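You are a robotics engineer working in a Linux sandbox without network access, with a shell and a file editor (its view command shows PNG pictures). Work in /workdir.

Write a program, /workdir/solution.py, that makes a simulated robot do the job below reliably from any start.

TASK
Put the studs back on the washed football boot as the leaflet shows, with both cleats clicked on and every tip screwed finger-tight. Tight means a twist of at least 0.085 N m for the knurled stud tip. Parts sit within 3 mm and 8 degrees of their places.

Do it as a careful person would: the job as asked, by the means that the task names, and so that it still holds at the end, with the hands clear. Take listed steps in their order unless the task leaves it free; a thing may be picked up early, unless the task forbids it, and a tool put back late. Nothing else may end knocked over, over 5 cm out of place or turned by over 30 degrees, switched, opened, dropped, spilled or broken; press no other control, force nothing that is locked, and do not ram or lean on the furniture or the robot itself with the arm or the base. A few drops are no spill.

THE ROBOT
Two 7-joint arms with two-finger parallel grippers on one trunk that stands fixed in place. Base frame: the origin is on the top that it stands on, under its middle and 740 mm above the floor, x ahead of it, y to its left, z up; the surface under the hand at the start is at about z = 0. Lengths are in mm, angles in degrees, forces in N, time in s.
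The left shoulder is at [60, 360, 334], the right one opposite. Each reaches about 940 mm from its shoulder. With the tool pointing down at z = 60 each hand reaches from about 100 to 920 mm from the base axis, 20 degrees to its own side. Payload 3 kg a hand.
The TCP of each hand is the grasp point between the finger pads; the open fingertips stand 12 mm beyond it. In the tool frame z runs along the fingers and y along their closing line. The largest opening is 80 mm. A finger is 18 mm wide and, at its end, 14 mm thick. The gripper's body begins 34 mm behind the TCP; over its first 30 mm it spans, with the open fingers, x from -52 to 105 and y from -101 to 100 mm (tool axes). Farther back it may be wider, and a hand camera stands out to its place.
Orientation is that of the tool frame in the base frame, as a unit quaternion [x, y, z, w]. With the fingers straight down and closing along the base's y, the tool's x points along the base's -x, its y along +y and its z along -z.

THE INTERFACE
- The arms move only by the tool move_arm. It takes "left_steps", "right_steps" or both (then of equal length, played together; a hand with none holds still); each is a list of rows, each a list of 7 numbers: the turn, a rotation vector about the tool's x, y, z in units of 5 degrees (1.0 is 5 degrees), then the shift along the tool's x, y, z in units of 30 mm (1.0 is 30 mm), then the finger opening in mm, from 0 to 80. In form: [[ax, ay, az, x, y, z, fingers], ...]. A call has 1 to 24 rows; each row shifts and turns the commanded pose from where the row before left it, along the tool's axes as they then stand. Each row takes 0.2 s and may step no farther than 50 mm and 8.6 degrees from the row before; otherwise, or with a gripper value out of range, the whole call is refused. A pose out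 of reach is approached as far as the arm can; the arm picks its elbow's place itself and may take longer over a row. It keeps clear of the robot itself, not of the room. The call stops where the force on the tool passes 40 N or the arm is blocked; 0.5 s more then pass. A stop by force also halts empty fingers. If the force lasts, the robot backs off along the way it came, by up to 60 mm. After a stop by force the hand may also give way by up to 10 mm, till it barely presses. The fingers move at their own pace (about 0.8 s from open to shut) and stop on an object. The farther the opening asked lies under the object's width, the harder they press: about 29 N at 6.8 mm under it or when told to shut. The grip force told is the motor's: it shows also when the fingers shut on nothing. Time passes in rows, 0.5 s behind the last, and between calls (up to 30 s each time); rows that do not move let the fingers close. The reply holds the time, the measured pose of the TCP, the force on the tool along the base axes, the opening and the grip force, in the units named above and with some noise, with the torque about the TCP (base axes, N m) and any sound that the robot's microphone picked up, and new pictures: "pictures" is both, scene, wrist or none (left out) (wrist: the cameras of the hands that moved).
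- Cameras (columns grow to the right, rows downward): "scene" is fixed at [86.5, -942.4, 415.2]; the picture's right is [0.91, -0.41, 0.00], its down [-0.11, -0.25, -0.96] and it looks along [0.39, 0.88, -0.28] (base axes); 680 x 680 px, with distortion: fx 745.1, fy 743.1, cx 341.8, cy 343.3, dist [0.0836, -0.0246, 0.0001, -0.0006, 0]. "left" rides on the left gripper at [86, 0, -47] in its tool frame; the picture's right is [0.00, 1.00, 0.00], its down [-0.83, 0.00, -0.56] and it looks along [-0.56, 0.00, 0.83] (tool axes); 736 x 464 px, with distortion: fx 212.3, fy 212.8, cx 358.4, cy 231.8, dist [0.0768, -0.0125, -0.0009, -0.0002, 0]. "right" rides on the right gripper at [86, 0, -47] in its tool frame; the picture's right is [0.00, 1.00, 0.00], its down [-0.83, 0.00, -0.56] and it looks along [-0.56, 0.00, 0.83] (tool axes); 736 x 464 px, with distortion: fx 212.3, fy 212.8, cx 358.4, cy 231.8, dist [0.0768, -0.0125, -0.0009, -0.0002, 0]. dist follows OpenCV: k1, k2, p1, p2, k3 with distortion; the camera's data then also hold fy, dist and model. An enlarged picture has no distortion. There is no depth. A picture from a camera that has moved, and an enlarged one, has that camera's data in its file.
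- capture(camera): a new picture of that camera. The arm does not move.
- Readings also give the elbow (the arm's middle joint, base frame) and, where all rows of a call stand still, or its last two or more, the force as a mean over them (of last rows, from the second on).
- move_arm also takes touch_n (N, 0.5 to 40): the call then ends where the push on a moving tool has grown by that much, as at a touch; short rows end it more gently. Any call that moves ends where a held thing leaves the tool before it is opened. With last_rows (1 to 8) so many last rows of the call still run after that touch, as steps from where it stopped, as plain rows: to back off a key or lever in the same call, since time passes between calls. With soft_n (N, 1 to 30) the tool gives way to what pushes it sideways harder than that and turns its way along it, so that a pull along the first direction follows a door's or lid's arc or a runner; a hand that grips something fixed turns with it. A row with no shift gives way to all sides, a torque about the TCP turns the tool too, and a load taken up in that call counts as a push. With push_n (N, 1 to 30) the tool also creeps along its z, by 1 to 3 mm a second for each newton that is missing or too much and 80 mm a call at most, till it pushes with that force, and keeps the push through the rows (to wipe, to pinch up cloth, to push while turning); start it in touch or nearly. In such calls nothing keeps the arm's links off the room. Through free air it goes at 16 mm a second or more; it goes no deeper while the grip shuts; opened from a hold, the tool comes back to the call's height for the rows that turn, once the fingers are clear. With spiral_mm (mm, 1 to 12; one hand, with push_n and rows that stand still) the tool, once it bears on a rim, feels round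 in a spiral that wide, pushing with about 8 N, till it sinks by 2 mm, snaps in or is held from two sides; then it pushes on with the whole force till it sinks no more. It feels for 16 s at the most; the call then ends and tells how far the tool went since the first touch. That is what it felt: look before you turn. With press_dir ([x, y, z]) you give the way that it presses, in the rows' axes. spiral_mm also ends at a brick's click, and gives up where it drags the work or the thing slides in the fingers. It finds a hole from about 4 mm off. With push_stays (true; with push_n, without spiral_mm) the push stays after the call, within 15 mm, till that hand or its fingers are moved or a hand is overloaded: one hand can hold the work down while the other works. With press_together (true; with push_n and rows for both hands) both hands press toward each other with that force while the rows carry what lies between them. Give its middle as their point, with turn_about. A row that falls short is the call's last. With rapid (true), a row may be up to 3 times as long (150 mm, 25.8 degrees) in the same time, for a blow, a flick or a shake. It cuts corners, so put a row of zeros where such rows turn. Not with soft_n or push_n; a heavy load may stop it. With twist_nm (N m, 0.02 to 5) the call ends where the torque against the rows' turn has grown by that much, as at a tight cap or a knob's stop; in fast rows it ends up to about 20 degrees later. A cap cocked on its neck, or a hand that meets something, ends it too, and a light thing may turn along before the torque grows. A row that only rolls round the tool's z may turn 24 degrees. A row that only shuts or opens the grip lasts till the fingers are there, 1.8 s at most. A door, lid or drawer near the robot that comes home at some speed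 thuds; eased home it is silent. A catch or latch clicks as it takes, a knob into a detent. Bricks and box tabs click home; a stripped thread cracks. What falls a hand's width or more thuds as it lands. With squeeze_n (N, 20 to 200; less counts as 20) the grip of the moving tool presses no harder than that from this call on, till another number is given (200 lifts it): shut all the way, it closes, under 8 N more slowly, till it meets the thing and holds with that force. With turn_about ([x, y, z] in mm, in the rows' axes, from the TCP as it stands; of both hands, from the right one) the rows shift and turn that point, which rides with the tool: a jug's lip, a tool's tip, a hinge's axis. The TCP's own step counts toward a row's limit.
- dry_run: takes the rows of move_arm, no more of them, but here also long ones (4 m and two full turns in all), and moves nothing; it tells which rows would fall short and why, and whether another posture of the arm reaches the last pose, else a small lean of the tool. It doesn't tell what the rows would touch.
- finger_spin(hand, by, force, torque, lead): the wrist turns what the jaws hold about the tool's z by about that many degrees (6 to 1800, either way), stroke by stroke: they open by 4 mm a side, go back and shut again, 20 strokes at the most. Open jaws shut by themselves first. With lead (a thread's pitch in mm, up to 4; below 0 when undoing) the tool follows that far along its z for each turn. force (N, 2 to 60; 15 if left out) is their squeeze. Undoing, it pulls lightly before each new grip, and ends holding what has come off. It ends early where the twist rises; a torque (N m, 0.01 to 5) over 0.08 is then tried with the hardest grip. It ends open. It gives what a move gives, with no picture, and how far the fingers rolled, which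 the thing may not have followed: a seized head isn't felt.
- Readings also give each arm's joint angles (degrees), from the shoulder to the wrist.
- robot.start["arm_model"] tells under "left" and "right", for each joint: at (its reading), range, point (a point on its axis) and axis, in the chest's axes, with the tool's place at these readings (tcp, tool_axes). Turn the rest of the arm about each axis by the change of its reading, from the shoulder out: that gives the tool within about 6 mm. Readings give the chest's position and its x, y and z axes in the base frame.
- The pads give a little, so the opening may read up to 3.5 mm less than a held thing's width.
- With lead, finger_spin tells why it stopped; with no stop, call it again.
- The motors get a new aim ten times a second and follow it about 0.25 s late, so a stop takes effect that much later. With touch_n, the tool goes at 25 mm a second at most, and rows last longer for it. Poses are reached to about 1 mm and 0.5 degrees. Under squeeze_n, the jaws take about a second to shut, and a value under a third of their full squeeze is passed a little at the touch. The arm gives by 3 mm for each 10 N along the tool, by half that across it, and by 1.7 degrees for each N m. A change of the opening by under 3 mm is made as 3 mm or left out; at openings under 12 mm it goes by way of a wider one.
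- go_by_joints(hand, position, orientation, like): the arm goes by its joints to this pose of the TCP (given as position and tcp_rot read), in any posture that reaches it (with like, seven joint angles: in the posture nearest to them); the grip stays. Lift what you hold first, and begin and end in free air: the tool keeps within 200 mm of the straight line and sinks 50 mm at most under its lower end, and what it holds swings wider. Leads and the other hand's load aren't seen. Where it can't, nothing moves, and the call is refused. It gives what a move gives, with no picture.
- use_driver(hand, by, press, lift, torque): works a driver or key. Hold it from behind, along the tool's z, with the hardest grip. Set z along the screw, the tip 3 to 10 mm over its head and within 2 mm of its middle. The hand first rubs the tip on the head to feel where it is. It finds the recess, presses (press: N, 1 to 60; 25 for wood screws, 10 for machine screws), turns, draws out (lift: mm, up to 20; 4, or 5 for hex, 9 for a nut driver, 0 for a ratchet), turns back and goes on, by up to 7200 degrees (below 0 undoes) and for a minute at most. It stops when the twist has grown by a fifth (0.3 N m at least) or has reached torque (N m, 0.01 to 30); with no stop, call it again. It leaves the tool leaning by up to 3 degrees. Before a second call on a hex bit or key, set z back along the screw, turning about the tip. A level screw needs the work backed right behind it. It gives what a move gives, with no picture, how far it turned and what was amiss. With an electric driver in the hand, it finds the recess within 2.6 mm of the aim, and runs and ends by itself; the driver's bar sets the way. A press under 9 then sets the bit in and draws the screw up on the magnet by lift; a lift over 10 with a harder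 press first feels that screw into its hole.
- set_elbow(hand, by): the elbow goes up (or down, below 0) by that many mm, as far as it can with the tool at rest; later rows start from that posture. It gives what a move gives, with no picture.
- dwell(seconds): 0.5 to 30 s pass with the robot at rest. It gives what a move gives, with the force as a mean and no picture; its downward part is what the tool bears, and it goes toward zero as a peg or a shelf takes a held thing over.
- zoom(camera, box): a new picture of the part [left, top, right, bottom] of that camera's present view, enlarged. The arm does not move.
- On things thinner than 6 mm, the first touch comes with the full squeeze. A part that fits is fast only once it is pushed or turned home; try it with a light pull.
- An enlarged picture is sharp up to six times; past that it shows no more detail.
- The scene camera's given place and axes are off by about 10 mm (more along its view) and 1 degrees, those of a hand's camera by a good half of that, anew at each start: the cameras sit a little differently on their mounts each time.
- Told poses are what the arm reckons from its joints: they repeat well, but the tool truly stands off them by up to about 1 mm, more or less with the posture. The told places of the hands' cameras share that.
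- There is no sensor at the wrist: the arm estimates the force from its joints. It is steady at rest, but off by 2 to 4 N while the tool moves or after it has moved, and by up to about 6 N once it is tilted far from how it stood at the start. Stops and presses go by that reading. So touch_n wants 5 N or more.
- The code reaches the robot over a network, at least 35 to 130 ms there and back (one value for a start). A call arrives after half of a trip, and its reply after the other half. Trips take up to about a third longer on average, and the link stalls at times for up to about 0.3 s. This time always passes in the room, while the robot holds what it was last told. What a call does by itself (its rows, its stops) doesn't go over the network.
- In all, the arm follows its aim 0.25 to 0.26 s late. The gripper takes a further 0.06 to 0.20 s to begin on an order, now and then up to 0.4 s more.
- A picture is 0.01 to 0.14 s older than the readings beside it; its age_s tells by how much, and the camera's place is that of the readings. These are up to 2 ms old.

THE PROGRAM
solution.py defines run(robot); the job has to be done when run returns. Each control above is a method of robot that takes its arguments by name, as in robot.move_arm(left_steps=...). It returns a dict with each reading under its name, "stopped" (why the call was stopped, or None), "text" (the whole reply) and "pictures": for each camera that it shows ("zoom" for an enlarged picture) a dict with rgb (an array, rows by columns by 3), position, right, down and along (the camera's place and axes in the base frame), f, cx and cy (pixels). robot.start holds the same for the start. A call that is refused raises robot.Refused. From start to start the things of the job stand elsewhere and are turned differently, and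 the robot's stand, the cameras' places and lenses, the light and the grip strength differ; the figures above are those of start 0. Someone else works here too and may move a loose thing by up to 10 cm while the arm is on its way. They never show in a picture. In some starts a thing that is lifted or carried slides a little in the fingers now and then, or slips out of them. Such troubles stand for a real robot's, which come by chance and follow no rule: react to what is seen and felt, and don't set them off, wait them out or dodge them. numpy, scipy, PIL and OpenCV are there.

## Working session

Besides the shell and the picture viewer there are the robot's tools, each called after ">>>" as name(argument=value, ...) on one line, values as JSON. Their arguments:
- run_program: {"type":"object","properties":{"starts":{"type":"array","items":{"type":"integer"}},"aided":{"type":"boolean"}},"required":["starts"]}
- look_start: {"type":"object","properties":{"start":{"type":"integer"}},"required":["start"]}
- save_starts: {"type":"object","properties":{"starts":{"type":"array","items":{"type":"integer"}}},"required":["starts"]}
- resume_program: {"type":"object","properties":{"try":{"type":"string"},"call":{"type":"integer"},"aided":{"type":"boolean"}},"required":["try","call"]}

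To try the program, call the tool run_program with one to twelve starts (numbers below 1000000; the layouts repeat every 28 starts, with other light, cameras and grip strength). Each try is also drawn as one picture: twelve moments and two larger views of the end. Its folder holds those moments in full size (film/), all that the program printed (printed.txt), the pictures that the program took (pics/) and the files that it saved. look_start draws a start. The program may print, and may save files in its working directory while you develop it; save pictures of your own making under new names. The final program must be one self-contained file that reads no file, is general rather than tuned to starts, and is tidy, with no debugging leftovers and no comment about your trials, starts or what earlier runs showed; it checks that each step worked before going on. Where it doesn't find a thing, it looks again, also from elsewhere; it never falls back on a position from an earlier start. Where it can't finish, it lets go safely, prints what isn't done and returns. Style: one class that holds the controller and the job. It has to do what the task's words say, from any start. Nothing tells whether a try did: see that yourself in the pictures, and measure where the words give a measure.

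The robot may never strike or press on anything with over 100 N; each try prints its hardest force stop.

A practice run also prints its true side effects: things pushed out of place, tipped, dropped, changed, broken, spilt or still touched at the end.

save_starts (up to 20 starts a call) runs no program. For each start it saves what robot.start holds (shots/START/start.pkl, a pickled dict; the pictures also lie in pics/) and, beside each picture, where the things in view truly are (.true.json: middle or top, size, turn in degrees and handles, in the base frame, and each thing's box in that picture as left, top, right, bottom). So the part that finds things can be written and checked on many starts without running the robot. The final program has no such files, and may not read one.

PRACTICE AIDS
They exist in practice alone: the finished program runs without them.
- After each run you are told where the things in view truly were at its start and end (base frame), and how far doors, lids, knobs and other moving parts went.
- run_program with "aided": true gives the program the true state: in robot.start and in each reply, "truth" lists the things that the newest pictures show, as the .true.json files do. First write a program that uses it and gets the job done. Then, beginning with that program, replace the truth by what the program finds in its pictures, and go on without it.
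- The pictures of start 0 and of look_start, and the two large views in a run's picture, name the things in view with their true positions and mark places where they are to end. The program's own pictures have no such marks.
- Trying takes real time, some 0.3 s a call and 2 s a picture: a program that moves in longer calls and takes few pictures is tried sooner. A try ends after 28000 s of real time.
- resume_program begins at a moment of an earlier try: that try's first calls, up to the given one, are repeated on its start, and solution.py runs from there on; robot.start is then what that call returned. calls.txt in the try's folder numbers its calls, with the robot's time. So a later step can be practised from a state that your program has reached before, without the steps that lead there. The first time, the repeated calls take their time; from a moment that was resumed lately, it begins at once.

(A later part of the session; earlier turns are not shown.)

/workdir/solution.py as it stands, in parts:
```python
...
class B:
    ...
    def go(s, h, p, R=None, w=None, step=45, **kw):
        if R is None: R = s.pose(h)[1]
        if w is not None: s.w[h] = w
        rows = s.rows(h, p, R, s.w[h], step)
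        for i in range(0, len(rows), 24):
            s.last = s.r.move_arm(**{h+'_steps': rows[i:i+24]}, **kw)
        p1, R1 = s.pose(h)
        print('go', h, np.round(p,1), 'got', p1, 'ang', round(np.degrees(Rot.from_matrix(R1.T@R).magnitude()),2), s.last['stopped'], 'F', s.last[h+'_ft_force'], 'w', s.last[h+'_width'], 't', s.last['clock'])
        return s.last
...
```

View /workdir/v/a.png

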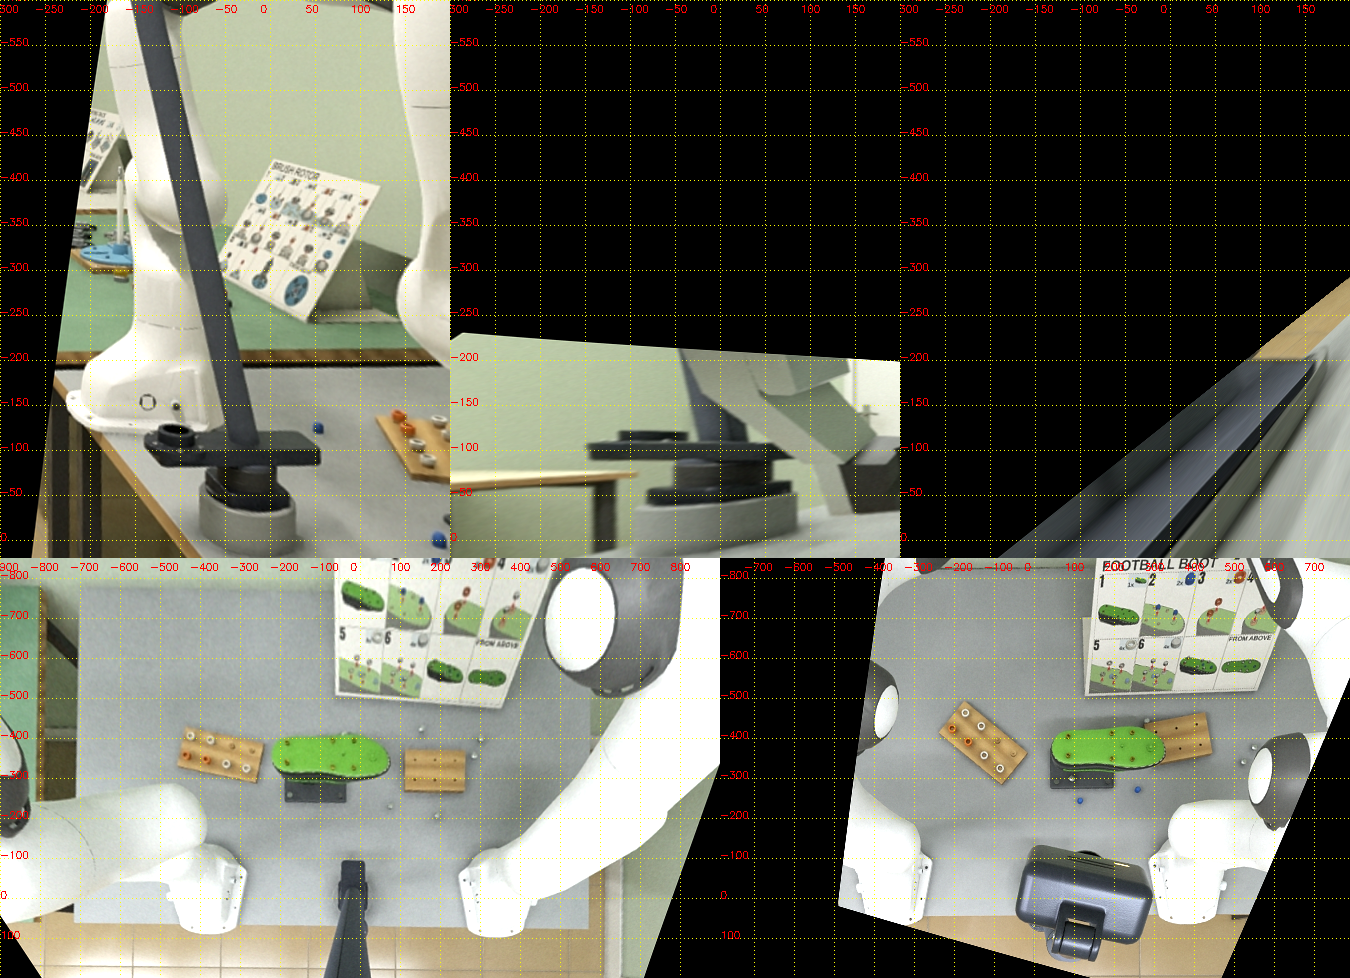

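```bash
cd /workdir
cat > job.py <<'EOF'
"""Puts the cleats, collars and tips back on a football boot that stands sole up.

Lengths are in mm, angles in degrees; places are in the base frame unless a name says otherwise.
"""
import itertools

import cv2
import numpy as np
from scipy.optimize import least_squares
from scipy.spatial.transform import Rotation

HANDS = ("left", "right")
UP = np.array([0.0, 0.0, 1.0])

# The arms: link offsets in each link's own axes, and the signs that mirror the left arm's joints.
UPPER_ARM = np.array([82.5, 0.0, 316.0])
FOREARM = np.array([-82.5, 0.0, 384.0])
WRIST = np.array([-88.0, 0.0, 207.0])
MIRROR = {"left": np.array([-1, 1, -1, 1, -1, 1, -1]), "right": np.ones(7)}
FINGERTIP = 12.0

# The boot, from its middle, with the heel toward +y: seats, and (y, half width, underside) of its body.
BUSHES = np.array([[-21, 91, 150.0], [21, 91, 150.0], [-28, -5, 146.4], [28, -5, 146.4],
                   [-29, -50, 146.4], [29, -50, 146.4]])
PEGS = np.array([[0, -27, 147.3], [-3, -90, 147.3]])
SOLE = 141.0
BOOT_BODY = np.array([[-130, 2, 105], [-120, 23, 103], [-100, 38, 96], [-70, 46, 85], [-45, 48, 75], [-10, 43, 52],
                      [10, 41, 40], [80, 39, 42], [100, 37, 42], [115, 28, 44], [125, 14, 70], [130, 2, 100]], float)


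class Trouble(Exception):
    """A step did not work."""


class BootJob:
    """The controller of both arms and the job."""

    def __init__(self, robot):
        self.robot = robot
        self.state = robot.start
        model = robot.start["arm_model"]
        self.shoulder = {h: np.add(robot.start["chest position"], model[h]["point"][1]) for h in HANDS}
        self.limits = {h: np.array(model[h]["range"], float) for h in HANDS}
        self.opening = dict.fromkeys(HANDS, 80.0)
        self.mount = {h: np.zeros(6) for h in HANDS}
        self.boot = None
        self.leaflet = None
        self.boards = []
        self.loose = []
        self.shell = self.gripper_shell()

    # ------------------------------------------------------------------ geometry

    @staticmethod
    def turn(axis, degrees):
        """Rotation matrices about the axis 0, 1 or 2, for an angle or an array of angles."""
        angle = np.radians(np.asarray(degrees, float))
        i, j = (axis + 1) % 3, (axis + 2) % 3
        matrix = np.zeros(angle.shape + (3, 3))
        matrix[..., axis, axis] = 1
        matrix[..., i, i] = matrix[..., j, j] = np.cos(angle)
        matrix[..., j, i] = np.sin(angle)
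        matrix[..., i, j] = -np.sin(angle)
        return matrix

    def attitude(self, yaw, tilt=0.0):
        """The tool pointing down, turned by yaw and tilted about its closing line (above 0 lifts the camera)."""
        return self.turn(2, yaw) @ self.turn(1, 180 + tilt)

    @staticmethod
    def unit(vector):
        return vector / np.maximum(np.linalg.norm(vector, axis=-1, keepdims=True), 1e-9)

    @staticmethod
    def angle_between(first, second):
        return np.degrees(Rotation.from_matrix(first.T @ second).magnitude())

    # ------------------------------------------------------------------ kinematics

    def links(self, hand, joints):
        """Places of elbow, wrist and TCP, and the axes of each link, for rows of joint angles."""
        angles = np.atleast_2d(joints) * MIRROR[hand]
        axes = list(itertools.accumulate((self.turn(2 - k % 2, angles[:, k]) for k in range(7)), np.matmul))
        elbow = self.shoulder[hand] + axes[2] @ UPPER_ARM
        wrist = elbow + axes[3] @ FOREARM
        return elbow, wrist, wrist + axes[5] @ WRIST, axes

    def postures(self, hand, place, axes, margin=5.0):
        """Rows of joint angles that reach a pose, found for a fine series of angles of the last joint."""
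        last = np.arange(-209.0, 209.0, 1.5)
        sixth = axes @ self.turn(2, -last)
        reach = place - sixth @ WRIST - self.shoulder[hand]
        upper, fore = np.linalg.norm(UPPER_ARM), np.linalg.norm(FOREARM)
        straight = np.arctan2(UPPER_ARM[0], UPPER_ARM[2]) - np.arctan2(FOREARM[0], FOREARM[2])
        found = []
        with np.errstate(invalid="ignore"):
            bend = np.degrees(straight + np.arccos(((reach ** 2).sum(1) - upper ** 2 - fore ** 2) / (2 * upper * fore)))
            in_fourth = self.turn(1, -bend) @ UPPER_ARM + FOREARM
            in_sixth = np.einsum("nji,nj->ni", sixth, reach)
            sine = np.degrees(np.arcsin(-in_sixth[:, 1] / in_fourth[:, 0]))
            for roll in (sine, 180 - sine):
                pitch = np.degrees(np.arctan2(in_fourth[:, 0] * np.cos(np.radians(roll)), in_fourth[:, 2])
                                   - np.arctan2(in_sixth[:, 0], in_sixth[:, 2]))
                third = sixth @ self.turn(1, -pitch) @ self.turn(2, -roll) @ self.turn(1, -bend)
                for sign in (1, -1):
                    first_three = np.degrees([np.arctan2(sign * third[:, 1, 2], sign * third[:, 0, 2]),
                                              sign * np.arccos(third[:, 2, 2]),
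                                              np.arctan2(sign * third[:, 2, 1], -sign * third[:, 2, 0])])
                    angles = (np.array([*first_three, bend, roll, pitch]).T + 180) % 360 - 180
                    found.append(np.c_[angles, last] * MIRROR[hand])
        found = np.vstack(found)
        low, high = self.limits[hand].T
        return found[((found > low + margin) & (found < high - margin)).all(1)]

    def strain(self, hand, joints):
        """How awkward postures are: a swung elbow, a rolled forearm and joints near their limits count."""
        joints = np.atleast_2d(joints)
        low, high = self.limits[hand].T
        room = np.minimum(joints - low, high - joints)
        near = (np.clip(1 - room / [25, 25, 25, 14, 25, 25, 30], 0, None) ** 2).sum(1)
        return (joints[:, 2] / 70) ** 2 + (joints[:, 4] / 70) ** 2 + 4 * near

    def follow(self, hand, joints, poses):
        """The postures that carry on from one posture through nearby poses, or None where they break off."""
        chain = [joints]
        for place, axes in poses:
            options = self.postures(hand, place, axes, margin=3.0)
            if not len(options):
                return None
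            steps = np.linalg.norm(options - chain[-1], axis=1)
            if steps.min() > 22:
                return None
            chain.append(options[steps.argmin()])
        return np.array(chain)

    # ------------------------------------------------------------------ clearances

    @staticmethod
    def box_points(low, high, spacing):
        """Points on the faces of a box."""
        counts = [int(np.ceil((b - a) / spacing)) + 1 for a, b in zip(low, high)]
        grid = np.array(list(itertools.product(*map(np.linspace, low, high, counts))))
        return grid[((grid == low) | (grid == high)).any(1)]

    def gripper_shell(self):
        """Points on the gripper's body, its fittings and its camera, in the tool frame."""
        body = self.box_points([-1, -102, -104], [1, 102, -34], [14][0])
        body = np.vstack([np.c_[share * np.interp(body[:, 2], [-104, -34], [30, 20]), body[:, 1:]][
            (abs(share) == 1) | (body[:, 2] == -34) | (abs(body[:, 1]) == 102)] for share in (-1, -0.33, 0.33, 1)])
        camera = self.box_points([-13, -14, -13], [13, 14, 13], 13) @ self.turn(1, 34) + [91.5, 0, -67.5]
        rod = np.linspace([30, 0, -90], [80, 0, -68], 5)
        flange = [[45 * np.cos(a), 45 * np.sin(a), z] for a in np.radians(range(0, 360, 20)) for z in (-107, -125, -143, -160)]
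        return np.unique(np.vstack([body, camera, rod, flange, self.box_points([-53, -45, -81], [-31, 45, -44], 15),
                                    self.box_points([-42, -91, -145], [42, -45, -108], 23),
                                    self.box_points([-6, 45, -128], [6, 104, -104], 20)]), axis=0)

    def hand_points(self, opening):
        """Points on the whole hand at this opening, in the tool frame."""
        finger = np.vstack([self.box_points([-9, 0, -6], [9, 14.5, FINGERTIP], 9),
                            self.box_points([-10, 10, -34], [10, 26, -20], 20), [[-10, 21, -13], [10, 21, -13]]])
        finger = finger + [0, opening / 2, 0]
        return np.vstack([self.shell, finger, finger * [1, -1, 1]])

    def arm_balls(self, hand, joints):
        """Balls that enclose the moving links: their middles for each posture, and their radii."""
        elbow, wrist, tcp, axes = self.links(hand, joints)
        shoulder = np.broadcast_to(self.shoulder[hand], elbow.shape)
        layout = [(shoulder, 1, [0, 55, 0], 68), (shoulder, 1, [0, -55, 0], 68), (shoulder, 1, [0, 0, 100], 72),
                  (shoulder, 2, [0, 0, 190], 68), (shoulder, 2, [35, 0, 255], 72),
                  (elbow, 3, [0, 50, 0], 64), (elbow, 3, [0, -50, 0], 64), (elbow, 3, [-55, 0, 65], 72),
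                  (wrist, 4, [0, 0, -255], 64), (wrist, 4, [0, 0, -190], 66),
                  *[(wrist, 4, [0, y, z], 50) for y in (-65, 0, 65) for z in (-130, -65)],
                  *[(wrist, 4, [0, y, 0], 50) for y in (-75, -30, 30, 75)],
                  (wrist, 5, [-44, 0, 0], 52), (tcp, 6, [0, 0, -190], 50), (tcp, 6, [0, 0, -235], 50)]
        return (np.stack([origin + axes[link] @ offset for origin, link, offset, _ in layout], axis=1),
                np.array([radius for *_, radius in layout], float))

    @staticmethod
    def box_distance(points, low, high):
        beyond = np.maximum(np.subtract(low, points), np.subtract(points, high))
        return np.linalg.norm(np.maximum(beyond, 0), axis=-1) + np.minimum(beyond.max(-1), 0)

    @staticmethod
    def rod_distance(points, start, end, radius):
        start, span = np.asarray(start, float), np.subtract(end, start)
        share = np.clip((points - start) @ span / (span @ span), 0, 1)
        return np.linalg.norm(points - start - share[..., None] * span, axis=-1) - radius

    def local(self, points, pose):
        """Points in the frame of a thing that stands on the table at (x, y, yaw)."""
        return (points - [pose[0], pose[1], 0]) @ self.turn(2, pose[2])

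    def placed(self, points, pose):
        """Points of a thing's own frame in the base frame."""
        return points @ self.turn(2, -pose[2]) + [pose[0], pose[1], 0]

    def boot_distance(self, points):
        """Distance to the boot and its stand."""
        own = self.local(points, self.boot)
        x, y, z = np.moveaxis(own, -1, 0)
        stations, widths, undersides = BOOT_BODY.T
        slope = np.interp(y, stations, np.gradient(widths, stations))
        beside = np.maximum((abs(x) - np.interp(y, stations, widths)) / np.hypot(1, slope), abs(y) - stations[-1])
        beside = np.maximum(beside, abs(x) - widths.max())
        over = np.maximum(z - SOLE, 0.85 * (np.interp(y, stations, undersides) - z))
        body = np.hypot(np.maximum(beside, 0), np.maximum(over, 0)) + np.minimum(np.maximum(beside, over), 0)
        return np.minimum.reduce([body, self.box_distance(own, [-50, -22, -20], [50, 132, 8]),
                                  self.box_distance(own, [-45, -16, 0], [45, 126, 13]),
                                  self.box_distance(own, [-12, 48, 0], [12, 82, 60])])

    def leaflet_distance(self, points):
        """Distance to the leaflet, taken as a solid wedge whose face rises from the frame's y axis."""
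        own = self.local(points, self.leaflet)
        face = own[..., 2] * np.cos(LEAFLET_LEAN) - own[..., 0] * np.sin(LEAFLET_LEAN)
        return np.maximum(face, self.box_distance(own, [0, -212, -20], [200, 212, 267]))

    def room_distance(self, points):
        """Distance to the tall things: wall, camera mast, arm bases, boot and leaflet."""
        found = [self.rod_distance(points, [-10, 0, 0], [-10, 0, 40], 62),
                 self.box_distance(points, [-125, -30, 80], [68, 30, 112]),
                 self.rod_distance(points, [-20, 0, 110], [-200, 0, 800], 30),
                 self.box_distance(points, [-260, -90, 800], [-50, 90, 1000])]
        if self.boot is not None:
            found += [self.boot[0] + 480 - points[..., 0], self.boot_distance(points),
                      np.maximum(self.boot[1] + 720 - points[..., 1], points[..., 2] - 280)]
        if self.leaflet is not None:
            found.append(self.leaflet_distance(points))
        else:
            found.append(np.maximum(points[..., 2] - 275, 330 - points[..., 0]))
        return np.minimum.reduce(found)

    def base_distance(self, hand, points):
        """Distance to the fixed foot and the column of an arm."""
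        x, y, z = self.shoulder[hand]
        return np.minimum(self.rod_distance(points, [x, y, 0], [x, y, z], 70),
                          self.box_distance(points, [x - 155, y - 97, -20], [x + 73, y + 97, 25]))

    def low_distance(self, points, spare=None):
        """Distance to the boards and to the small parts, but for those at the spared place."""
        found = [np.full(points.shape[:-1], 99.0)]
        for board in self.boards:
            half = np.array(board["size"]) / [2, 2, 1]
            found.append(self.box_distance(self.local(points, board["pose"]), -half, half))
        for part in self.loose:
            if spare is None or np.linalg.norm(part["at"][:2] - spare[:2]) > 9:
                found.append(np.linalg.norm(points - part["at"], axis=-1) - 10.5)
        return np.minimum.reduce(found)

    def hand_clearance(self, places, axes, opening):
        """The least distance of the hand to the tall things and the arm bases, for each pose."""
        points = np.einsum("nij,kj->nki", axes, self.hand_points(opening)) + places[:, None]
        return np.minimum.reduce([self.room_distance(points), *(self.base_distance(h, points) for h in HANDS)]).min(1)

    def arm_clearance(self, hand, joints, partner=True):
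        """The least distance of the arm's links to the room, the robot and the other arm, for each posture."""
        balls, radii = self.arm_balls(hand, joints)
        _, _, tcp, axes = self.links(hand, joints)
        other = self.other(hand)
        gaps = [(np.minimum.reduce([self.room_distance(balls), balls[..., 2] - 25, self.base_distance(other, balls)])
                 - radii).min(1),
                (self.base_distance(hand, balls[:, 10:]) - radii[10:]).min(1) + 15]
        palm = np.einsum("nij,kj->nki", axes[6], PALM[:, :3]) + tcp[:, None]
        gaps.append(self.ball_gap(palm, PALM[:, 3], balls[:, :5], radii[:5]) + 15)
        if partner:
            theirs, their_radii = self.all_balls(other, self.joints(other))
            gaps.append(self.ball_gap(*self.all_balls(hand, joints), theirs, their_radii) - 10)
        return np.minimum.reduce(gaps)

    def all_balls(self, hand, joints):
        """Balls that enclose the arm and its hand."""
        balls, radii = self.arm_balls(hand, joints)
        _, _, tcp, axes = self.links(hand, joints)
        palm = np.einsum("nij,kj->nki", axes[6], PALM[:, :3]) + tcp[:, None]
        return np.concatenate([balls, palm], axis=1), np.r_[radii, PALM[:, 3]]

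    @staticmethod
    def ball_gap(first, first_radii, second, second_radii):
        gaps = np.linalg.norm(first[:, :, None] - second[:, None], axis=-1) - first_radii[:, None] - second_radii
        return gaps.min((1, 2))

    def free_air(self, hand, joints):
        """The clearance of arm, hand and load on a journey, for each posture."""
        _, _, tcp, axes = self.links(hand, joints)
        points = np.einsum("nij,kj->nki", axes[6], self.hand_points(self.opening[hand])[::3]) + tcp[:, None]
        points = np.concatenate([points, (tcp + 24 * axes[6][:, :, 2])[:, None]], axis=1)
        gaps = [self.room_distance(points), points[..., 2] - 22, *(self.base_distance(h, points) for h in HANDS)]
        if self.boot is not None:
            gaps.append(self.box_distance(self.local(points, self.boot), [-38, -100, 140], [38, 100, 163]))
        return np.minimum(np.minimum.reduce(gaps).min(1), self.arm_clearance(hand, joints))

    # ------------------------------------------------------------------ moves

    @staticmethod
    def other(hand):
        return HANDS[hand == "left"]

    def joints(self, hand):
        return np.array(self.state[f"{hand}_joint angles"], float)

    def pose(self, hand):
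        return (np.array(self.state[f"{hand}_position"], float),
                Rotation.from_quat(self.state[f"{hand}_tcp_rot"]).as_matrix())

    def call(self, control, **arguments):
        """Runs a control that moves the robot and keeps its readings."""
        self.state = getattr(self.robot, control)(**arguments)
        return self.state

    def leg_is_free(self, hand, start, end, ends):
        """Whether a straight line of the joints keeps its distance; near the journey's ends less will do."""
        path = np.linspace(start, end, int(abs(end - start).max() / 3) + 2)
        needed = np.full(len(path), 25.0)
        for joints, clearance in ends:
            needed = np.minimum(needed, clearance - 2 + 0.5 * np.maximum(abs(path - joints).max(1) - 4, 0))
        return bool((self.free_air(hand, path) >= needed).all())

    def route(self, hand, goal):
        """Postures that lead to the goal through free air, by way of raised postures where needed."""
        start = self.joints(hand)
        ends = [(joints, self.free_air(hand, joints)[0]) for joints in (start, goal)]
        if self.leg_is_free(hand, start, goal, ends):
            return [goal]
        nodes = [start, goal]
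        for joints in (start, goal):
            _, _, tcp, axes = self.links(hand, joints)
            outward = self.unit((tcp[0] - self.shoulder[hand]) * [1, 1, 0])
            for rise, out in itertools.product((70, 160, 300), (0, 60, -60)):
                options = self.postures(hand, tcp[0] + rise * UP + out * outward, axes[6][0])
                if len(options):
                    nodes.append(options[np.linalg.norm(options - joints, axis=1).argmin()])
        for share, lean in itertools.product((0, 0.5, 1), (-10, -40)):
            joints = start + share * (goal - start)
            nodes.append(np.array([np.clip(joints[0] + joints[2], -30, 60), lean, 0, 110, 0, 70 - lean, joints[6]]))
        queue, reached = [(0.0, 0.0, [0])], set()
        while queue:
            queue.sort(reverse=True)
            _, length, chain = queue.pop()
            if chain[-1] in reached or len(chain) > 1 and not self.leg_is_free(hand, nodes[chain[-2]], nodes[chain[-1]], ends):
                continue
            if chain[-1] == 1:
                return [nodes[k] for k in chain[1:]]
            reached.add(chain[-1])
            for k in set(range(len(nodes))) - reached:
                further = length + 20 + np.linalg.norm(nodes[k] - nodes[chain[-1]])
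                queue.append((further + np.linalg.norm(goal - nodes[k]), further, chain + [k]))
        raise Trouble(f"no free way for the {hand} arm")

    def travel(self, hand, goal):
        """Takes the arm to a posture, in legs short enough to keep to the planned line."""
        start = self.joints(hand)
        for node in self.route(hand, goal):
            legs = int(np.ceil((abs(node - start) / [50, 50, 50, 50, 70, 70, 110]).max()))
            for joints in np.linspace(start, node, legs + 1)[1:]:
                _, _, tcp, axes = self.links(hand, joints)
                try:
                    self.call("go_by_joints", hand=hand, position=tcp[0].tolist(), like=joints.tolist(),
                              orientation=Rotation.from_matrix(axes[6][0]).as_quat().tolist())
                except self.robot.Refused as refusal:
                    raise Trouble(f"the {hand} arm cannot go there ({refusal})") from refusal
                if self.state["stopped"] or np.linalg.norm(self.pose(hand)[0] - tcp[0]) > 10:
                    raise Trouble(f"the {hand} arm was held up on its way")
            start = node

    def glide(self, hand, place, axes=None, step=30.0, rest=0, **options):
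        """Moves the tool in a straight line from where it is measured to be."""
        here, now = self.pose(hand)
        spin = Rotation.from_matrix(now.T @ (now if axes is None else axes)).as_rotvec(degrees=True)
        count = int(np.clip(np.ceil(max(np.linalg.norm(place - here) / step, np.linalg.norm(spin) / 6)), 1, 24 - rest))
        rows = []
        for _ in range(count):
            rows.append([*spin / count / 5, *now.T @ (place - here) / count / 30, self.opening[hand]])
            now = now @ Rotation.from_rotvec(spin / count, degrees=True).as_matrix()
        rows += [[0.0] * 6 + [self.opening[hand]]] * rest
        return self.call("move_arm", **{f"{hand}_steps": np.array(rows).tolist()}, **options)

    def fingers(self, hand, opening, **options):
        """Opens or shuts the fingers and tells the opening that they reach."""
        self.opening[hand] = float(opening)
        self.call("move_arm", **{f"{hand}_steps": [[0.0] * 6 + [float(opening)]] * 2}, **options)
        return self.state[f"{hand}_width"]

    def best_posture(self, hand, place, axes, clearance=15.0, partner=False):
        """The easiest posture for a pose that keeps its distance, with its strain, or None."""
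        options = self.postures(hand, place, axes)
        if len(options):
            options = options[np.argsort(self.strain(hand, options))][::max(1, len(options) // 40)]
            gaps = self.arm_clearance(hand, options, partner)
            costs = np.where(gaps > clearance, self.strain(hand, options) + np.clip(1 - gaps / 50, 0, 1), np.inf)
            if np.isfinite(costs.min()):
                return options[costs.argmin()], costs.min()
        return None

    def park(self, hand):
        """Folds an arm up and out of the other arm's way."""
        if abs(self.joints(hand) - PARKED)[:6].max() > 8:
            self.travel(hand, np.r_[PARKED[:6], np.clip(self.joints(hand)[6], -120, 60)])


LEAFLET_LEAN = np.radians(63.0)
PALM = np.array([[0, y, z, 48] for y in (-65, 0, 65) for z in (-60, -110)] + [[0, -35, -10, 32], [0, 35, -10, 32], [90, 0, -67, 24], [50, 0, -80, 24]], float)
PARKED = np.array([-35.0, -35, 0, 115, 0, 100, -30])


def run(robot):
    BootJob(robot).run()
EOF
cat > t1.py <<'EOF'
import pickle, time, numpy as np
from job import *
class R: pass
for s in (0,1,6,17):
    r=R(); r.start=pickle.load(open(f'shots/{s}/start.pkl','rb')); j=BootJob(r)
    for h in HANDS:
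        e,w,t,a=j.links(h,j.joints(h)); p,A=j.pose(h)
        t0=time.time(); Q=j.postures(h,p,A); dt=time.time()-t0
        _,_,T,AA=j.links(h,Q)
        print(h,(t[0]-p).round(1),round(j.angle_between(a[6][0],A),2),len(Q),abs(T-p).max().round(5),abs(AA[6]-A).max().round(5),np.linalg.norm(Q-j.joints(h),axis=1).min().round(1),round(dt,4), j.free_air(h,j.joints(h)))
print(len(j.shell), j.links('left',PARKED)[:3])
t0=time.time(); print(j.route('left',PARKED), time.time()-t0)
EOF
python3 t1.py
```

```text
left [ 0.   0.3 -0.6] 0.13 135 0.0 0.0 6.5 0.0009 [83.82779394]
right [ 0.4 -0.6 -0.8] 0.1 103 0.0 0.0 2.5 0.0006 [113.41603837]
left [ 0.5 -0.2  0.1] 0.1 158 0.0 0.0 0.2 0.0005 [152.41942329]
right [ 0.1 -0.4 -0.4] 0.08 107 0.0 0.0 15.1 0.0005 [114.77634182]
left [-0.1  0.   0.5] 0.13 107 0.0 0.0 10.1 0.0006 [71.18260223]
right [-0.3 -0.2  0.2] 0.05 151 0.0 0.0 1.4 0.0005 [126.28534125]
left [-0.   0.5 -0.3] 0.08 110 0.0 0.0 9.8 0.0005 [66.49036057]
right [ 0.  -0.1 -0.7] 0.1 139 0.0 0.0 2.9 0.0005 [103.18653273]
495 (array([[-33.01310317, 294.80150325, 640.07210199]]), array([[265.0273425 , 503.49167   , 787.99964184]]), array([[337.1127224 , 553.9663964 , 580.99964184]]))
[array([-35., -35.,   0., 115.,   0., 100., -30.])] 0.005462169647216797
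```

```bash
cd /workdir; python3 - <<'EOF'
s=open('job.py').read()
a=s.index("    def follow(self"); b=s.index("    # ------------------------------------------------------------------ clearances")
s=s[:a]+'''    def follow(self, hand, joints, poses):
        """The postures that carry one posture on through nearby poses, or None where a limit is in the way."""
        chain = [joints]
        low, high = self.limits[hand].T
        for place, goal in poses:
            for _ in range(3):
                elbow, wrist, tcp, axes = self.links(hand, joints)
                hinges = np.array([axes[k][0][:, 2 - k % 2] for k in range(7)]) * MIRROR[hand][:, None]
                levers = tcp - np.vstack([[self.shoulder[hand]] * 3, elbow, wrist, wrist, tcp])
                jacobian = np.c_[np.cross(hinges, levers), 300 * hinges].T
                miss = np.r_[place - tcp[0], 300 * Rotation.from_matrix(goal @ axes[6][0].T).as_rotvec()]
                joints = joints + np.degrees(np.linalg.pinv(jacobian) @ miss)
            if np.linalg.norm(miss) > 1 or (joints < low + 3).any() or (joints > high - 3).any() \\
                    or abs(joints - chain[-1]).max() > 15:
                return None
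            chain.append(joints)
        return np.array(chain)

'''+s[b:]
s=s.replace("[1, 102, -34], [14][0])","[1, 102, -34], 14)")
s=s.replace("        self.boot = None\n","""        self.lens = {h: self.lens_in_tool(h) for h in HANDS}
        self.sole = {}
        self.boot = None
""")
a=s.index("\n\nLEAFLET_LEAN")
s=s[:a]+'''
    # ------------------------------------------------------------------ cameras

    def lens_in_tool(self, hand):
        """A hand camera's data, with its told place and axes in the tool frame."""
        picture = self.state["pictures"][hand]
        place, axes = self.pose(hand)
        return {**picture, "hand": hand, "position": (picture["position"] - place) @ axes,
                **{key: picture[key] @ axes for key in ("right", "down", "along")}}

    def lens_at(self, hand, place, axes):
        """A hand camera's data for a pose of the tool."""
        lens = self.lens[hand]
        return {**lens, "position": place + axes @ lens["position"],
                **{key: axes @ lens[key] for key in ("right", "down", "along")}}

    def viewpoint(self, picture, mount=None):
        """Where a picture was truly taken from: its told place and axes, corrected by the mount's error."""
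        mount = self.mount[picture["hand"]] if mount is None else mount
        axes = np.array([picture["right"], picture["down"], picture["along"]]).T
        return picture["position"] + axes @ mount[:3], axes @ Rotation.from_rotvec(mount[3:], degrees=True).as_matrix()

    def project(self, picture, points, mount=None):
        """Pixels of points; those behind the camera or far outside its view come out far off the picture."""
        place, axes = self.viewpoint(picture, mount)
        seen = (points - place) @ axes
        flat = seen[..., :2] / np.maximum(seen[..., 2:], 1e-3)
        if "dist" in picture:
            k1, k2, p1, p2 = picture["dist"][:4]
            square = np.minimum((flat ** 2).sum(-1, keepdims=True), 4.5)
            flat = flat * (1 + k1 * square + k2 * square ** 2 + 2 * np.clip(flat, -2, 2) @ [[p2], [p1]]) + square * [p2, p1]
        return np.clip(flat * [picture["f"], picture.get("fy", picture["f"])] + [picture["cx"], picture["cy"]], -9e3, 9e3)

    @staticmethod
    def within(picture, pixels, border=0):
        return ((pixels >= border) & (pixels <= np.subtract(picture["rgb"].shape[1::-1], 1 + border))).all(-1)

    def capture(self, hand):
        return {**self.robot.capture(camera=hand)["pictures"][hand], "hand": hand}

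    def zoom(self, hand, points, margin):
        """An enlarged picture that shows the points with a margin around them."""
        lens = self.lens_at(hand, *self.pose(hand))
        corners = np.reshape(points, (-1, 1, 3)) + margin * np.vstack([np.eye(3), -np.eye(3)])
        pixels = self.project(lens, corners.reshape(-1, 3))
        full = np.array(lens["rgb"].shape[1::-1], float)
        size = full * np.clip((np.ptp(pixels, axis=0) / full).max(), 1 / 6, 1)
        corner = np.clip((pixels.min(0) + pixels.max(0) - size) / 2, 0, full - size)
        box = np.r_[corner, corner + size].astype(int).tolist()
        return {**self.robot.zoom(camera=hand, box=box)["pictures"]["zoom"], "hand": hand}

    @staticmethod
    def level_grid(middle, half, pitch):
        """A level grid of points about a middle; its rows run along y and its columns along x."""
        xs, ys = (np.arange(-round(h / pitch), round(h / pitch) + 1) * pitch for h in np.broadcast_to(half, 2))
        return np.stack([*np.meshgrid(xs, ys), np.zeros((len(ys), len(xs)))], axis=-1) + middle

    def sample(self, picture, grid, image=None):
        """The picture's colours, or the values of an image made from it, at a grid of points."""
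        image = (picture["rgb"] if image is None else image).astype(np.float32)
        return cv2.remap(image, self.project(picture, grid).astype(np.float32), None, cv2.INTER_LINEAR)

    def vantage(self, hand, target, distances, yaws, tilts):
        """The easiest posture in which a hand's camera looks at the target, or None."""
        lens, found = self.lens[hand], []
        for distance, yaw, tilt in itertools.product(distances, yaws, tilts):
            axes = self.attitude(yaw, tilt)
            place = target - axes @ (lens["position"] + distance * lens["along"])
            posture = self.best_posture(hand, place, axes, partner=True)
            if posture and self.free_air(hand, posture[0])[0] > 15:
                found.append(posture)
        return min(found, key=lambda posture: posture[1])[0] if found else None

    # ------------------------------------------------------------------ the boot

    @staticmethod
    def greenness(rgb):
        red, green, blue = np.moveaxis(rgb.astype(np.float32), -1, 0)
        return (green - np.maximum(red, blue)) / (green + 12)

    def spot_boot(self, picture):
        """The boot's (x, y, yaw) from the green patch of its sole, or None."""
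        grid = self.level_grid([300, 0, SOLE], (250, 500), 2.0)
        green = (self.greenness(self.sample(picture, grid)) > 0.17).astype(np.uint8)
        count, labels = cv2.connectedComponents(cv2.morphologyEx(green, cv2.MORPH_OPEN, np.ones((3, 3))))
        for label in range(1, count):
            points = grid[labels == label][:, :2]
            (x, y), size, turned = cv2.minAreaRect(points.astype(np.float32))
            if 220 < max(size) < 290 and 70 < min(size) < 115 and 4 * len(points) > 0.7 * size[0] * size[1]:
                yaw = turned - 90 * (size[0] > size[1])
                along = self.local(np.c_[points, np.zeros(len(points))], (x, y, yaw))[:, 1]
                toe_ahead = ((along > 20) & (along < 80)).sum() > ((along < -20) & (along > -80)).sum()
                return np.array([x, y, (yaw + 180 * toe_ahead + 180) % 360 - 180])
        return None

    def bush_ring(self, picture, near, reach):
        """Where the brass ring of a bush shows in the level plane through near, with the match's quality."""
        pitch = 0.15
        grid = self.level_grid(near, reach + 6.9, pitch)
        red, green, _ = np.moveaxis(self.sample(picture, grid), -1, 0)
        brass = np.clip((red - green) / (red + green + 10), 0.01, 0.09)
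        radius = np.linalg.norm(self.level_grid([0, 0, 0], 6.9, pitch), axis=-1)
        ring = np.clip((1 - abs(radius - 3.95)) / 0.3 + 0.5, 0, 1).astype(np.float32)
        match = cv2.matchTemplate(brass, ring, cv2.TM_CCOEFF_NORMED)
        row, column = np.add(np.unravel_index(match[1:-1, 1:-1].argmax(), np.subtract(match.shape, 2)), 1)
        peak = [index + 0.5 * (a - c) / min(a - 2 * b + c, -1e-6) for index, (a, b, c) in
                ((column, match[row, column - 1:column + 2]), (row, match[row - 1:row + 2, column]))]
        return near + np.r_[(np.array(peak) - (len(match) - 1) / 2) * pitch, 0], match[row, column]

    def on_sole(self, hand, points, sole=None):
        """Points of the boot's frame as this arm reckons them."""
        sole = self.sole[hand] if sole is None else sole
        return self.placed(points, sole) + sole[3] * UP

    def calibrate(self, hand):
        """Looks at the bushes from several sides to find both the sole's pose and the camera's mount."""
        self.sole[hand] = np.r_[self.boot, 0.0]
        middle = self.on_sole(hand, BUSHES.mean(0))
        heading = np.degrees(np.arctan2(*(middle - self.shoulder[hand])[1::-1]))
        sightings, views = [], 0
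        for swing, tilt in ((-70, 25), (0, 0), (80, 35), (160, 5), (110, -10), (30, 40)):
            yaws = heading + MIRROR[hand][0] * (swing + np.array([-15, 0, 15]))
            posture = self.vantage(hand, middle, (150, 180, 215), yaws, (tilt - 8, tilt, tilt + 8))
            if posture is None:
                continue
            self.travel(hand, posture)
            self.call("dwell", seconds=0.5)
            before = len(sightings)
            for group in (BUSHES[:2], BUSHES[2:]):
                picture = self.zoom(hand, self.on_sole(hand, group), 20)
                for bush in group:
                    ring, quality = self.bush_ring(picture, self.on_sole(hand, bush), 14 if views < 3 else 5)
                    if quality > 0.55:
                        sightings.append((picture, bush, self.project(picture, ring), views))
            if len(sightings) >= before + 3:
                views += 1
                error = self.adjust(hand, sightings)
                if views >= 4 and error < 0.2:
                    return
            else:
                del sightings[before:]
        if views < 3 or error > 0.4:
            del self.sole[hand]
            raise Trouble(f"the {hand} camera does not make out the bushes")

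    def adjust(self, hand, sightings):
        """Fits the mount and the sole's pose to sighted bushes and tells the usual miss in mm."""
        views = sightings[-1][3] + 1

        def misses(values):
            mount, sole, wobble = values[:6], values[6:10], values[10:].reshape(views, 3)
            seen = [(self.project(picture, self.on_sole(hand, bush, sole) + wobble[view], mount) - pixel) * 170 / picture["f"]
                    for picture, bush, pixel, view in sightings]
            return np.r_[np.ravel(seen) / 0.07, wobble.ravel() / 0.25, mount / [8, 8, 8, 1, 1, 1], sole[3] / 0.8]

        fit = least_squares(misses, np.r_[self.mount[hand], self.sole[hand], np.zeros(3 * views)], loss="soft_l1", f_scale=2)
        self.mount[hand], self.sole[hand] = fit.x[:6], fit.x[6:10]
        return 0.07 * np.median(abs(fit.fun[:2 * len(sightings)]))
'''+s[a:]
open('job.py','w').write(s)
EOF
cat > dbg.py <<'EOF'

# ---- development only ----
import pickle, time
class Dev(BootJob):
    npic = 0
    def truth(self):
        return self.robot.start.get('truth') or []
    def brief(self, hand):
        s = self.state
        extra = [l for l in s['text'].split('\n') if not l.startswith(('left_', 'right_', 'chest', 'clock', 'left joints', 'right joints', 'truth'))]
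        return f"t={s['clock']} p={s[hand+'_position']} F={s[hand+'_ft_force']} M={s[hand+'_moment']} w={s[hand+'_width']} g={s[hand+'_grasp_force']} {extra or ''}"
    def save(self, pic, name, **kw):
        pickle.dump({**pic, 'mount': self.mount[pic['hand']], 'pose': self.pose(pic['hand']), **kw}, open(name + '.pkl', 'wb'))
        cv2.imwrite(name + '.png', pic['rgb'][..., ::-1])
EOF
cat > mk.sh <<'EOF'
#!/bin/bash
cat job.py dbg.py $1 > solution.py
EOF
chmod +x mk.sh
cat > exp1.py <<'EOF'

def run(robot):
    j = Dev(robot)
    t0 = time.time()
    for h in HANDS:
        j.park(h); print(h, j.joints(h), j.brief(h))
    for h in HANDS:
        q = j.vantage(h, np.array([300., 0, 0]), (480,), (0,), (28,))
        print('goal', q.round(1)); j.travel(h, q); print(j.joints(h), j.brief(h))
        pic = j.capture(h); j.save(pic, 'over_' + h)
        if j.boot is None:
            j.boot = j.spot_boot(pic); print('boot', j.boot)
            j.leaflet = np.array([548, -286, 5.])
        j.calibrate(h); print('cal', j.mount[h].round(2), j.sole[h].round(2), j.brief(h), time.time() - t0)
        j.park(h)
EOF
./mk.sh exp1.py
```

```text
(no output)
```

>>> run_program(starts=[0])

```text
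start 0: the program ran to its end; ended at 67 s after 55 calls; force stops 0; side effects: none; picture: runs/009_start0/film.png
truly, at the start (base frame, mm): orange stud collar middle [228.0, 296.0, 21.0], turned -89.0 degrees; orange stud collar middle [229.0, 246.0, 21.0], turned -89.0 degrees; white stud collar middle [230.0, 197.0, 20.0], turned -89.0 degrees; white stud collar middle [231.0, 147.0, 20.0], turned -89.0 degrees; white stud collar middle [278.0, 298.0, 20.0], turned -89.0 degrees; white stud collar middle [279.0, 248.0, 20.0], turned -89.0 degrees; blue cleat middle [423.0, 10.0, 7.0], turned -38.0 degrees; blue cleat middle [212.0, 94.0, 7.0], turned 157.0 degrees; knurled stud tip middle [442.0, -40.0, 8.0], turned 111.0 degrees; knurled stud tip middle [209.0, -88.0, 8.0], turned 74.0 degrees; knurled stud tip middle [293.0, -284.0, 8.0], turned -156.0 degrees; knurled stud tip middle [364.0, 63.0, 8.0], turned -22.0 degrees; knurled stud tip middle [230.0, -172.0, 8.0], turned 124.0 degrees; knurled stud tip middle [250.0, -392.0, 8.0], turned 78.0 degrees; boot leaflet middle [644.0, -278.0, 133.0], turned -85.0 degrees
truly, at the end (base frame, mm): orange stud collar middle [228.0, 296.0, 21.0], turned -89.0 degrees; orange stud collar middle [229.0, 246.0, 21.0], turned -89.0 degrees; white stud collar middle [230.0, 197.0, 20.0], turned -89.0 degrees; white stud collar middle [231.0, 147.0, 20.0], turned -89.0 degrees; white stud collar middle [278.0, 298.0, 20.0], turned -89.0 degrees; white stud collar middle [279.0, 248.0, 20.0], turned -89.0 degrees; blue cleat middle [423.0, 10.0, 7.0], turned -38.0 degrees; blue cleat middle [212.0, 94.0, 7.0], turned 157.0 degrees; knurled stud tip middle [442.0, -40.0, 8.0], turned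 111.0 degrees; knurled stud tip middle [209.0, -88.0, 8.0], turned 74.0 degrees; knurled stud tip middle [293.0, -284.0, 8.0], turned -156.0 degrees; knurled stud tip middle [364.0, 63.0, 8.0], turned -22.0 degrees; knurled stud tip middle [230.0, -172.0, 8.0], turned 124.0 degrees; knurled stud tip middle [250.0, -392.0, 8.0], turned 78.0 degrees
left [-3.440e+01 -3.480e+01 -3.000e-01  1.148e+02 -1.000e-01  1.002e+02
  1.000e-01] t=2.6 p=[337.7, 553.8, 581.2] F=[-0.3, 0.7, -0.1] M=[-0.1, -0.14, 0.05] w=80.0 g=0.1 
right [-33.9 -35.   -0.7 115.   -0.2 100.   19.8] t=5.5 p=[337.7, -553.0, 580.9] F=[0.7, 1.1, 0.7] M=[-0.05, 0.04, -0.12] w=80.0 g=0.0 
goal [ 52.6 -10.6  -5.5 120.3  19.2  90.   44. ]
[ 53.  -10.5  -5.9 120.2  19.   90.1  44. ] t=10.4 p=[303.2, -0.1, 395.0] F=[0.5, 0.5, -0.8] M=[-0.01, -0.03, -0.03] w=80.0 g=0.1 
boot [289. -38.   0.]
cal [-8.68  2.22  5.08  0.22 -0.09  0.37] [ 2.8987e+02 -4.9130e+01 -1.6000e-01  1.3000e-01] t=26.0 p=[302.8, -44.4, 281.2] F=[-0.6, 0.4, 0.9] M=[0.06, -0.17, -0.02] w=80.0 g=0.0  18.82114577293396
goal [ 44.8 -10.6   1.8 120.2  20.2  90.5  43. ]
[ 44.9 -10.8   1.7 120.4  20.2  90.3  42.8] t=36.0 p=[301.8, -0.3, 395.4] F=[-1.0, -0.3, 1.2] M=[0.01, -0.09, 0.05] w=80.0 g=0.1 
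cal [ 2.14  2.65  0.33  0.26  0.37 -0.27] [ 2.8886e+02 -5.0150e+01 -4.0000e-02 -2.2000e-01] t=60.9 p=[305.4, 22.2, 205.5] F=[-0.5, 0.5, 0.5] M=[0.06, -0.03, 0.2] w=80.0 g=0.1  45.33244872093201
```

```bash
cd /workdir
cat > pre0.py <<'EOF'

def setup0(robot):
    np.set_printoptions(suppress=True, precision=2)
    if not robot.start['pictures']:
        robot.start['pictures'] = {h: robot.capture(camera=h)['pictures'][h] for h in HANDS}
    if 'arm_model' not in robot.start:
        robot.start['arm_model'] = pickle.load(open('/workdir/shots/0/start.pkl', 'rb'))['arm_model']
    j = Dev(robot)
    j.boot = np.array([289.4, -49.6, 0]); j.leaflet = np.array([548, -286, 5.])
    j.mount = {'left': np.array([-8.68, 2.22, 5.08, .22, -.09, .37]), 'right': np.array([2.14, 2.65, .33, .26, .37, -.27])}
    j.sole = {'left': np.array([289.87, -49.13, -.16, .13]), 'right': np.array([288.86, -50.15, -.04, -.22])}
    return j

def goto(j, h, p, A):
    j.travel(h, j.best_posture(h, np.array(p, float), A, 5)[0])
def home_in(j, h, p, A, n=4):
    for k in range(n):
        e = p - j.pose(h)[0]
        print('   err', e, round(j.angle_between(A, j.pose(h)[1]), 2))
        if np.linalg.norm(e) < 0.3: break
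        j.glide(h, p, A)
def pick(j, h, xy, z, yaw, w, name):
    A = j.attitude(yaw); p = np.array([*xy, z], float)
    j.park(j.other(h)); j.opening[h] = w; j.fingers(h, w)
    goto(j, h, p + 45 * UP, A)
    j.save(j.zoom(h, p - 5 * UP, 20), name + '_look')
    j.glide(h, p + 15 * UP, A); home_in(j, h, p + 15 * UP, A)
    j.glide(h, p, A, touch_n=8); print('down', j.brief(h))
    j.save(j.zoom(h, p - 5 * UP, 12), name + '_down')
    j.fingers(h, 0); print('shut', j.brief(h))
    j.glide(h, p + 45 * UP, A); print('lift', j.brief(h))
    j.save(j.zoom(h, j.pose(h)[0] - 6 * UP, 12), name + '_held')
EOF
cat pre0.py > exp2.py; cat >> exp2.py <<'EOF'

def run(robot):
    j = setup0(robot)
    for h in HANDS: j.park(h)
    h = 'left'
    pick(j, h, (423, 10), 13.5, -90, 30, 'cleat')
    A = j.attitude(-60); seat = j.on_sole(h, PEGS[0]); p = np.r_[seat[:2], SOLE + 13.5]
    goto(j, h, p + 40 * UP, A); j.glide(h, p + 12 * UP, A); home_in(j, h, p + 12 * UP, A)
    j.save(j.zoom(h, p, 20), 'cleat_over')
    for k in range(2):
        j.glide(h, p - 3 * UP, A, touch_n=6, step=2); print('touch', j.brief(h))
        j.save(j.zoom(h, p, 20), 'cleat_touch%d' % k)
        j.call('move_arm', left_steps=[[0] * 7] * 6, push_n=15 + 13 * k); print('push', j.brief(h))
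    j.fingers(h, 24); print(j.brief(h)); j.glide(h, p + 45 * UP, A)
    j.save(j.zoom(h, p - 5 * UP, 20), 'cleat_done')
    h = 'right'
    pick(j, h, (229, 246), 30.5, 90, 32, 'orange')
    A = j.attitude(60); seat = j.on_sole(h, BUSHES[0]); p = np.r_[seat[:2], SOLE + 14.5]
    goto(j, h, p + 40 * UP, A); j.glide(h, p + 14 * UP, A); home_in(j, h, p + 14 * UP, A)
    j.save(j.zoom(h, p, 20), 'orange_over')
    j.glide(h, p - 4 * UP, A, touch_n=6, step=2); print('touch', j.brief(h))
    j.save(j.zoom(h, p, 20), 'orange_touch')
    j.fingers(h, 26); print(j.brief(h)); j.glide(h, p + 45 * UP, A)
    j.save(j.zoom(h, p - 5 * UP, 20), 'orange_done')
    h = 'left'
    pick(j, h, (442, -40), 20, -90, 30, 'tip')
    A = j.attitude(-60); seat = j.on_sole(h, BUSHES[0]); p = np.r_[seat[:2], 151 + 20]
    goto(j, h, p + 40 * UP, A); j.glide(h, p + 5 * UP, A); home_in(j, h, p + 5 * UP, A)
    j.save(j.zoom(h, p - 12 * UP, 20), 'tip_over')
    j.glide(h, p - 8 * UP, A, touch_n=6, step=2); print('touch', j.brief(h))
    j.save(j.zoom(h, p - 12 * UP, 20), 'tip_touch')
    for k in range(3):
        j.call('finger_spin', hand=h, by=720, lead=0.8, force=15, torque=0.12); print('spin', j.brief(h), j.joints(h))
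        j.save(j.zoom(h, p - 12 * UP, 20), 'tip_spin%d' % k)
    j.glide(h, p + 45 * UP)
    j.save(j.zoom(h, p - 15 * UP, 20), 'tip_done')
EOF
./mk.sh exp2.py
```

```text
(no output)
```

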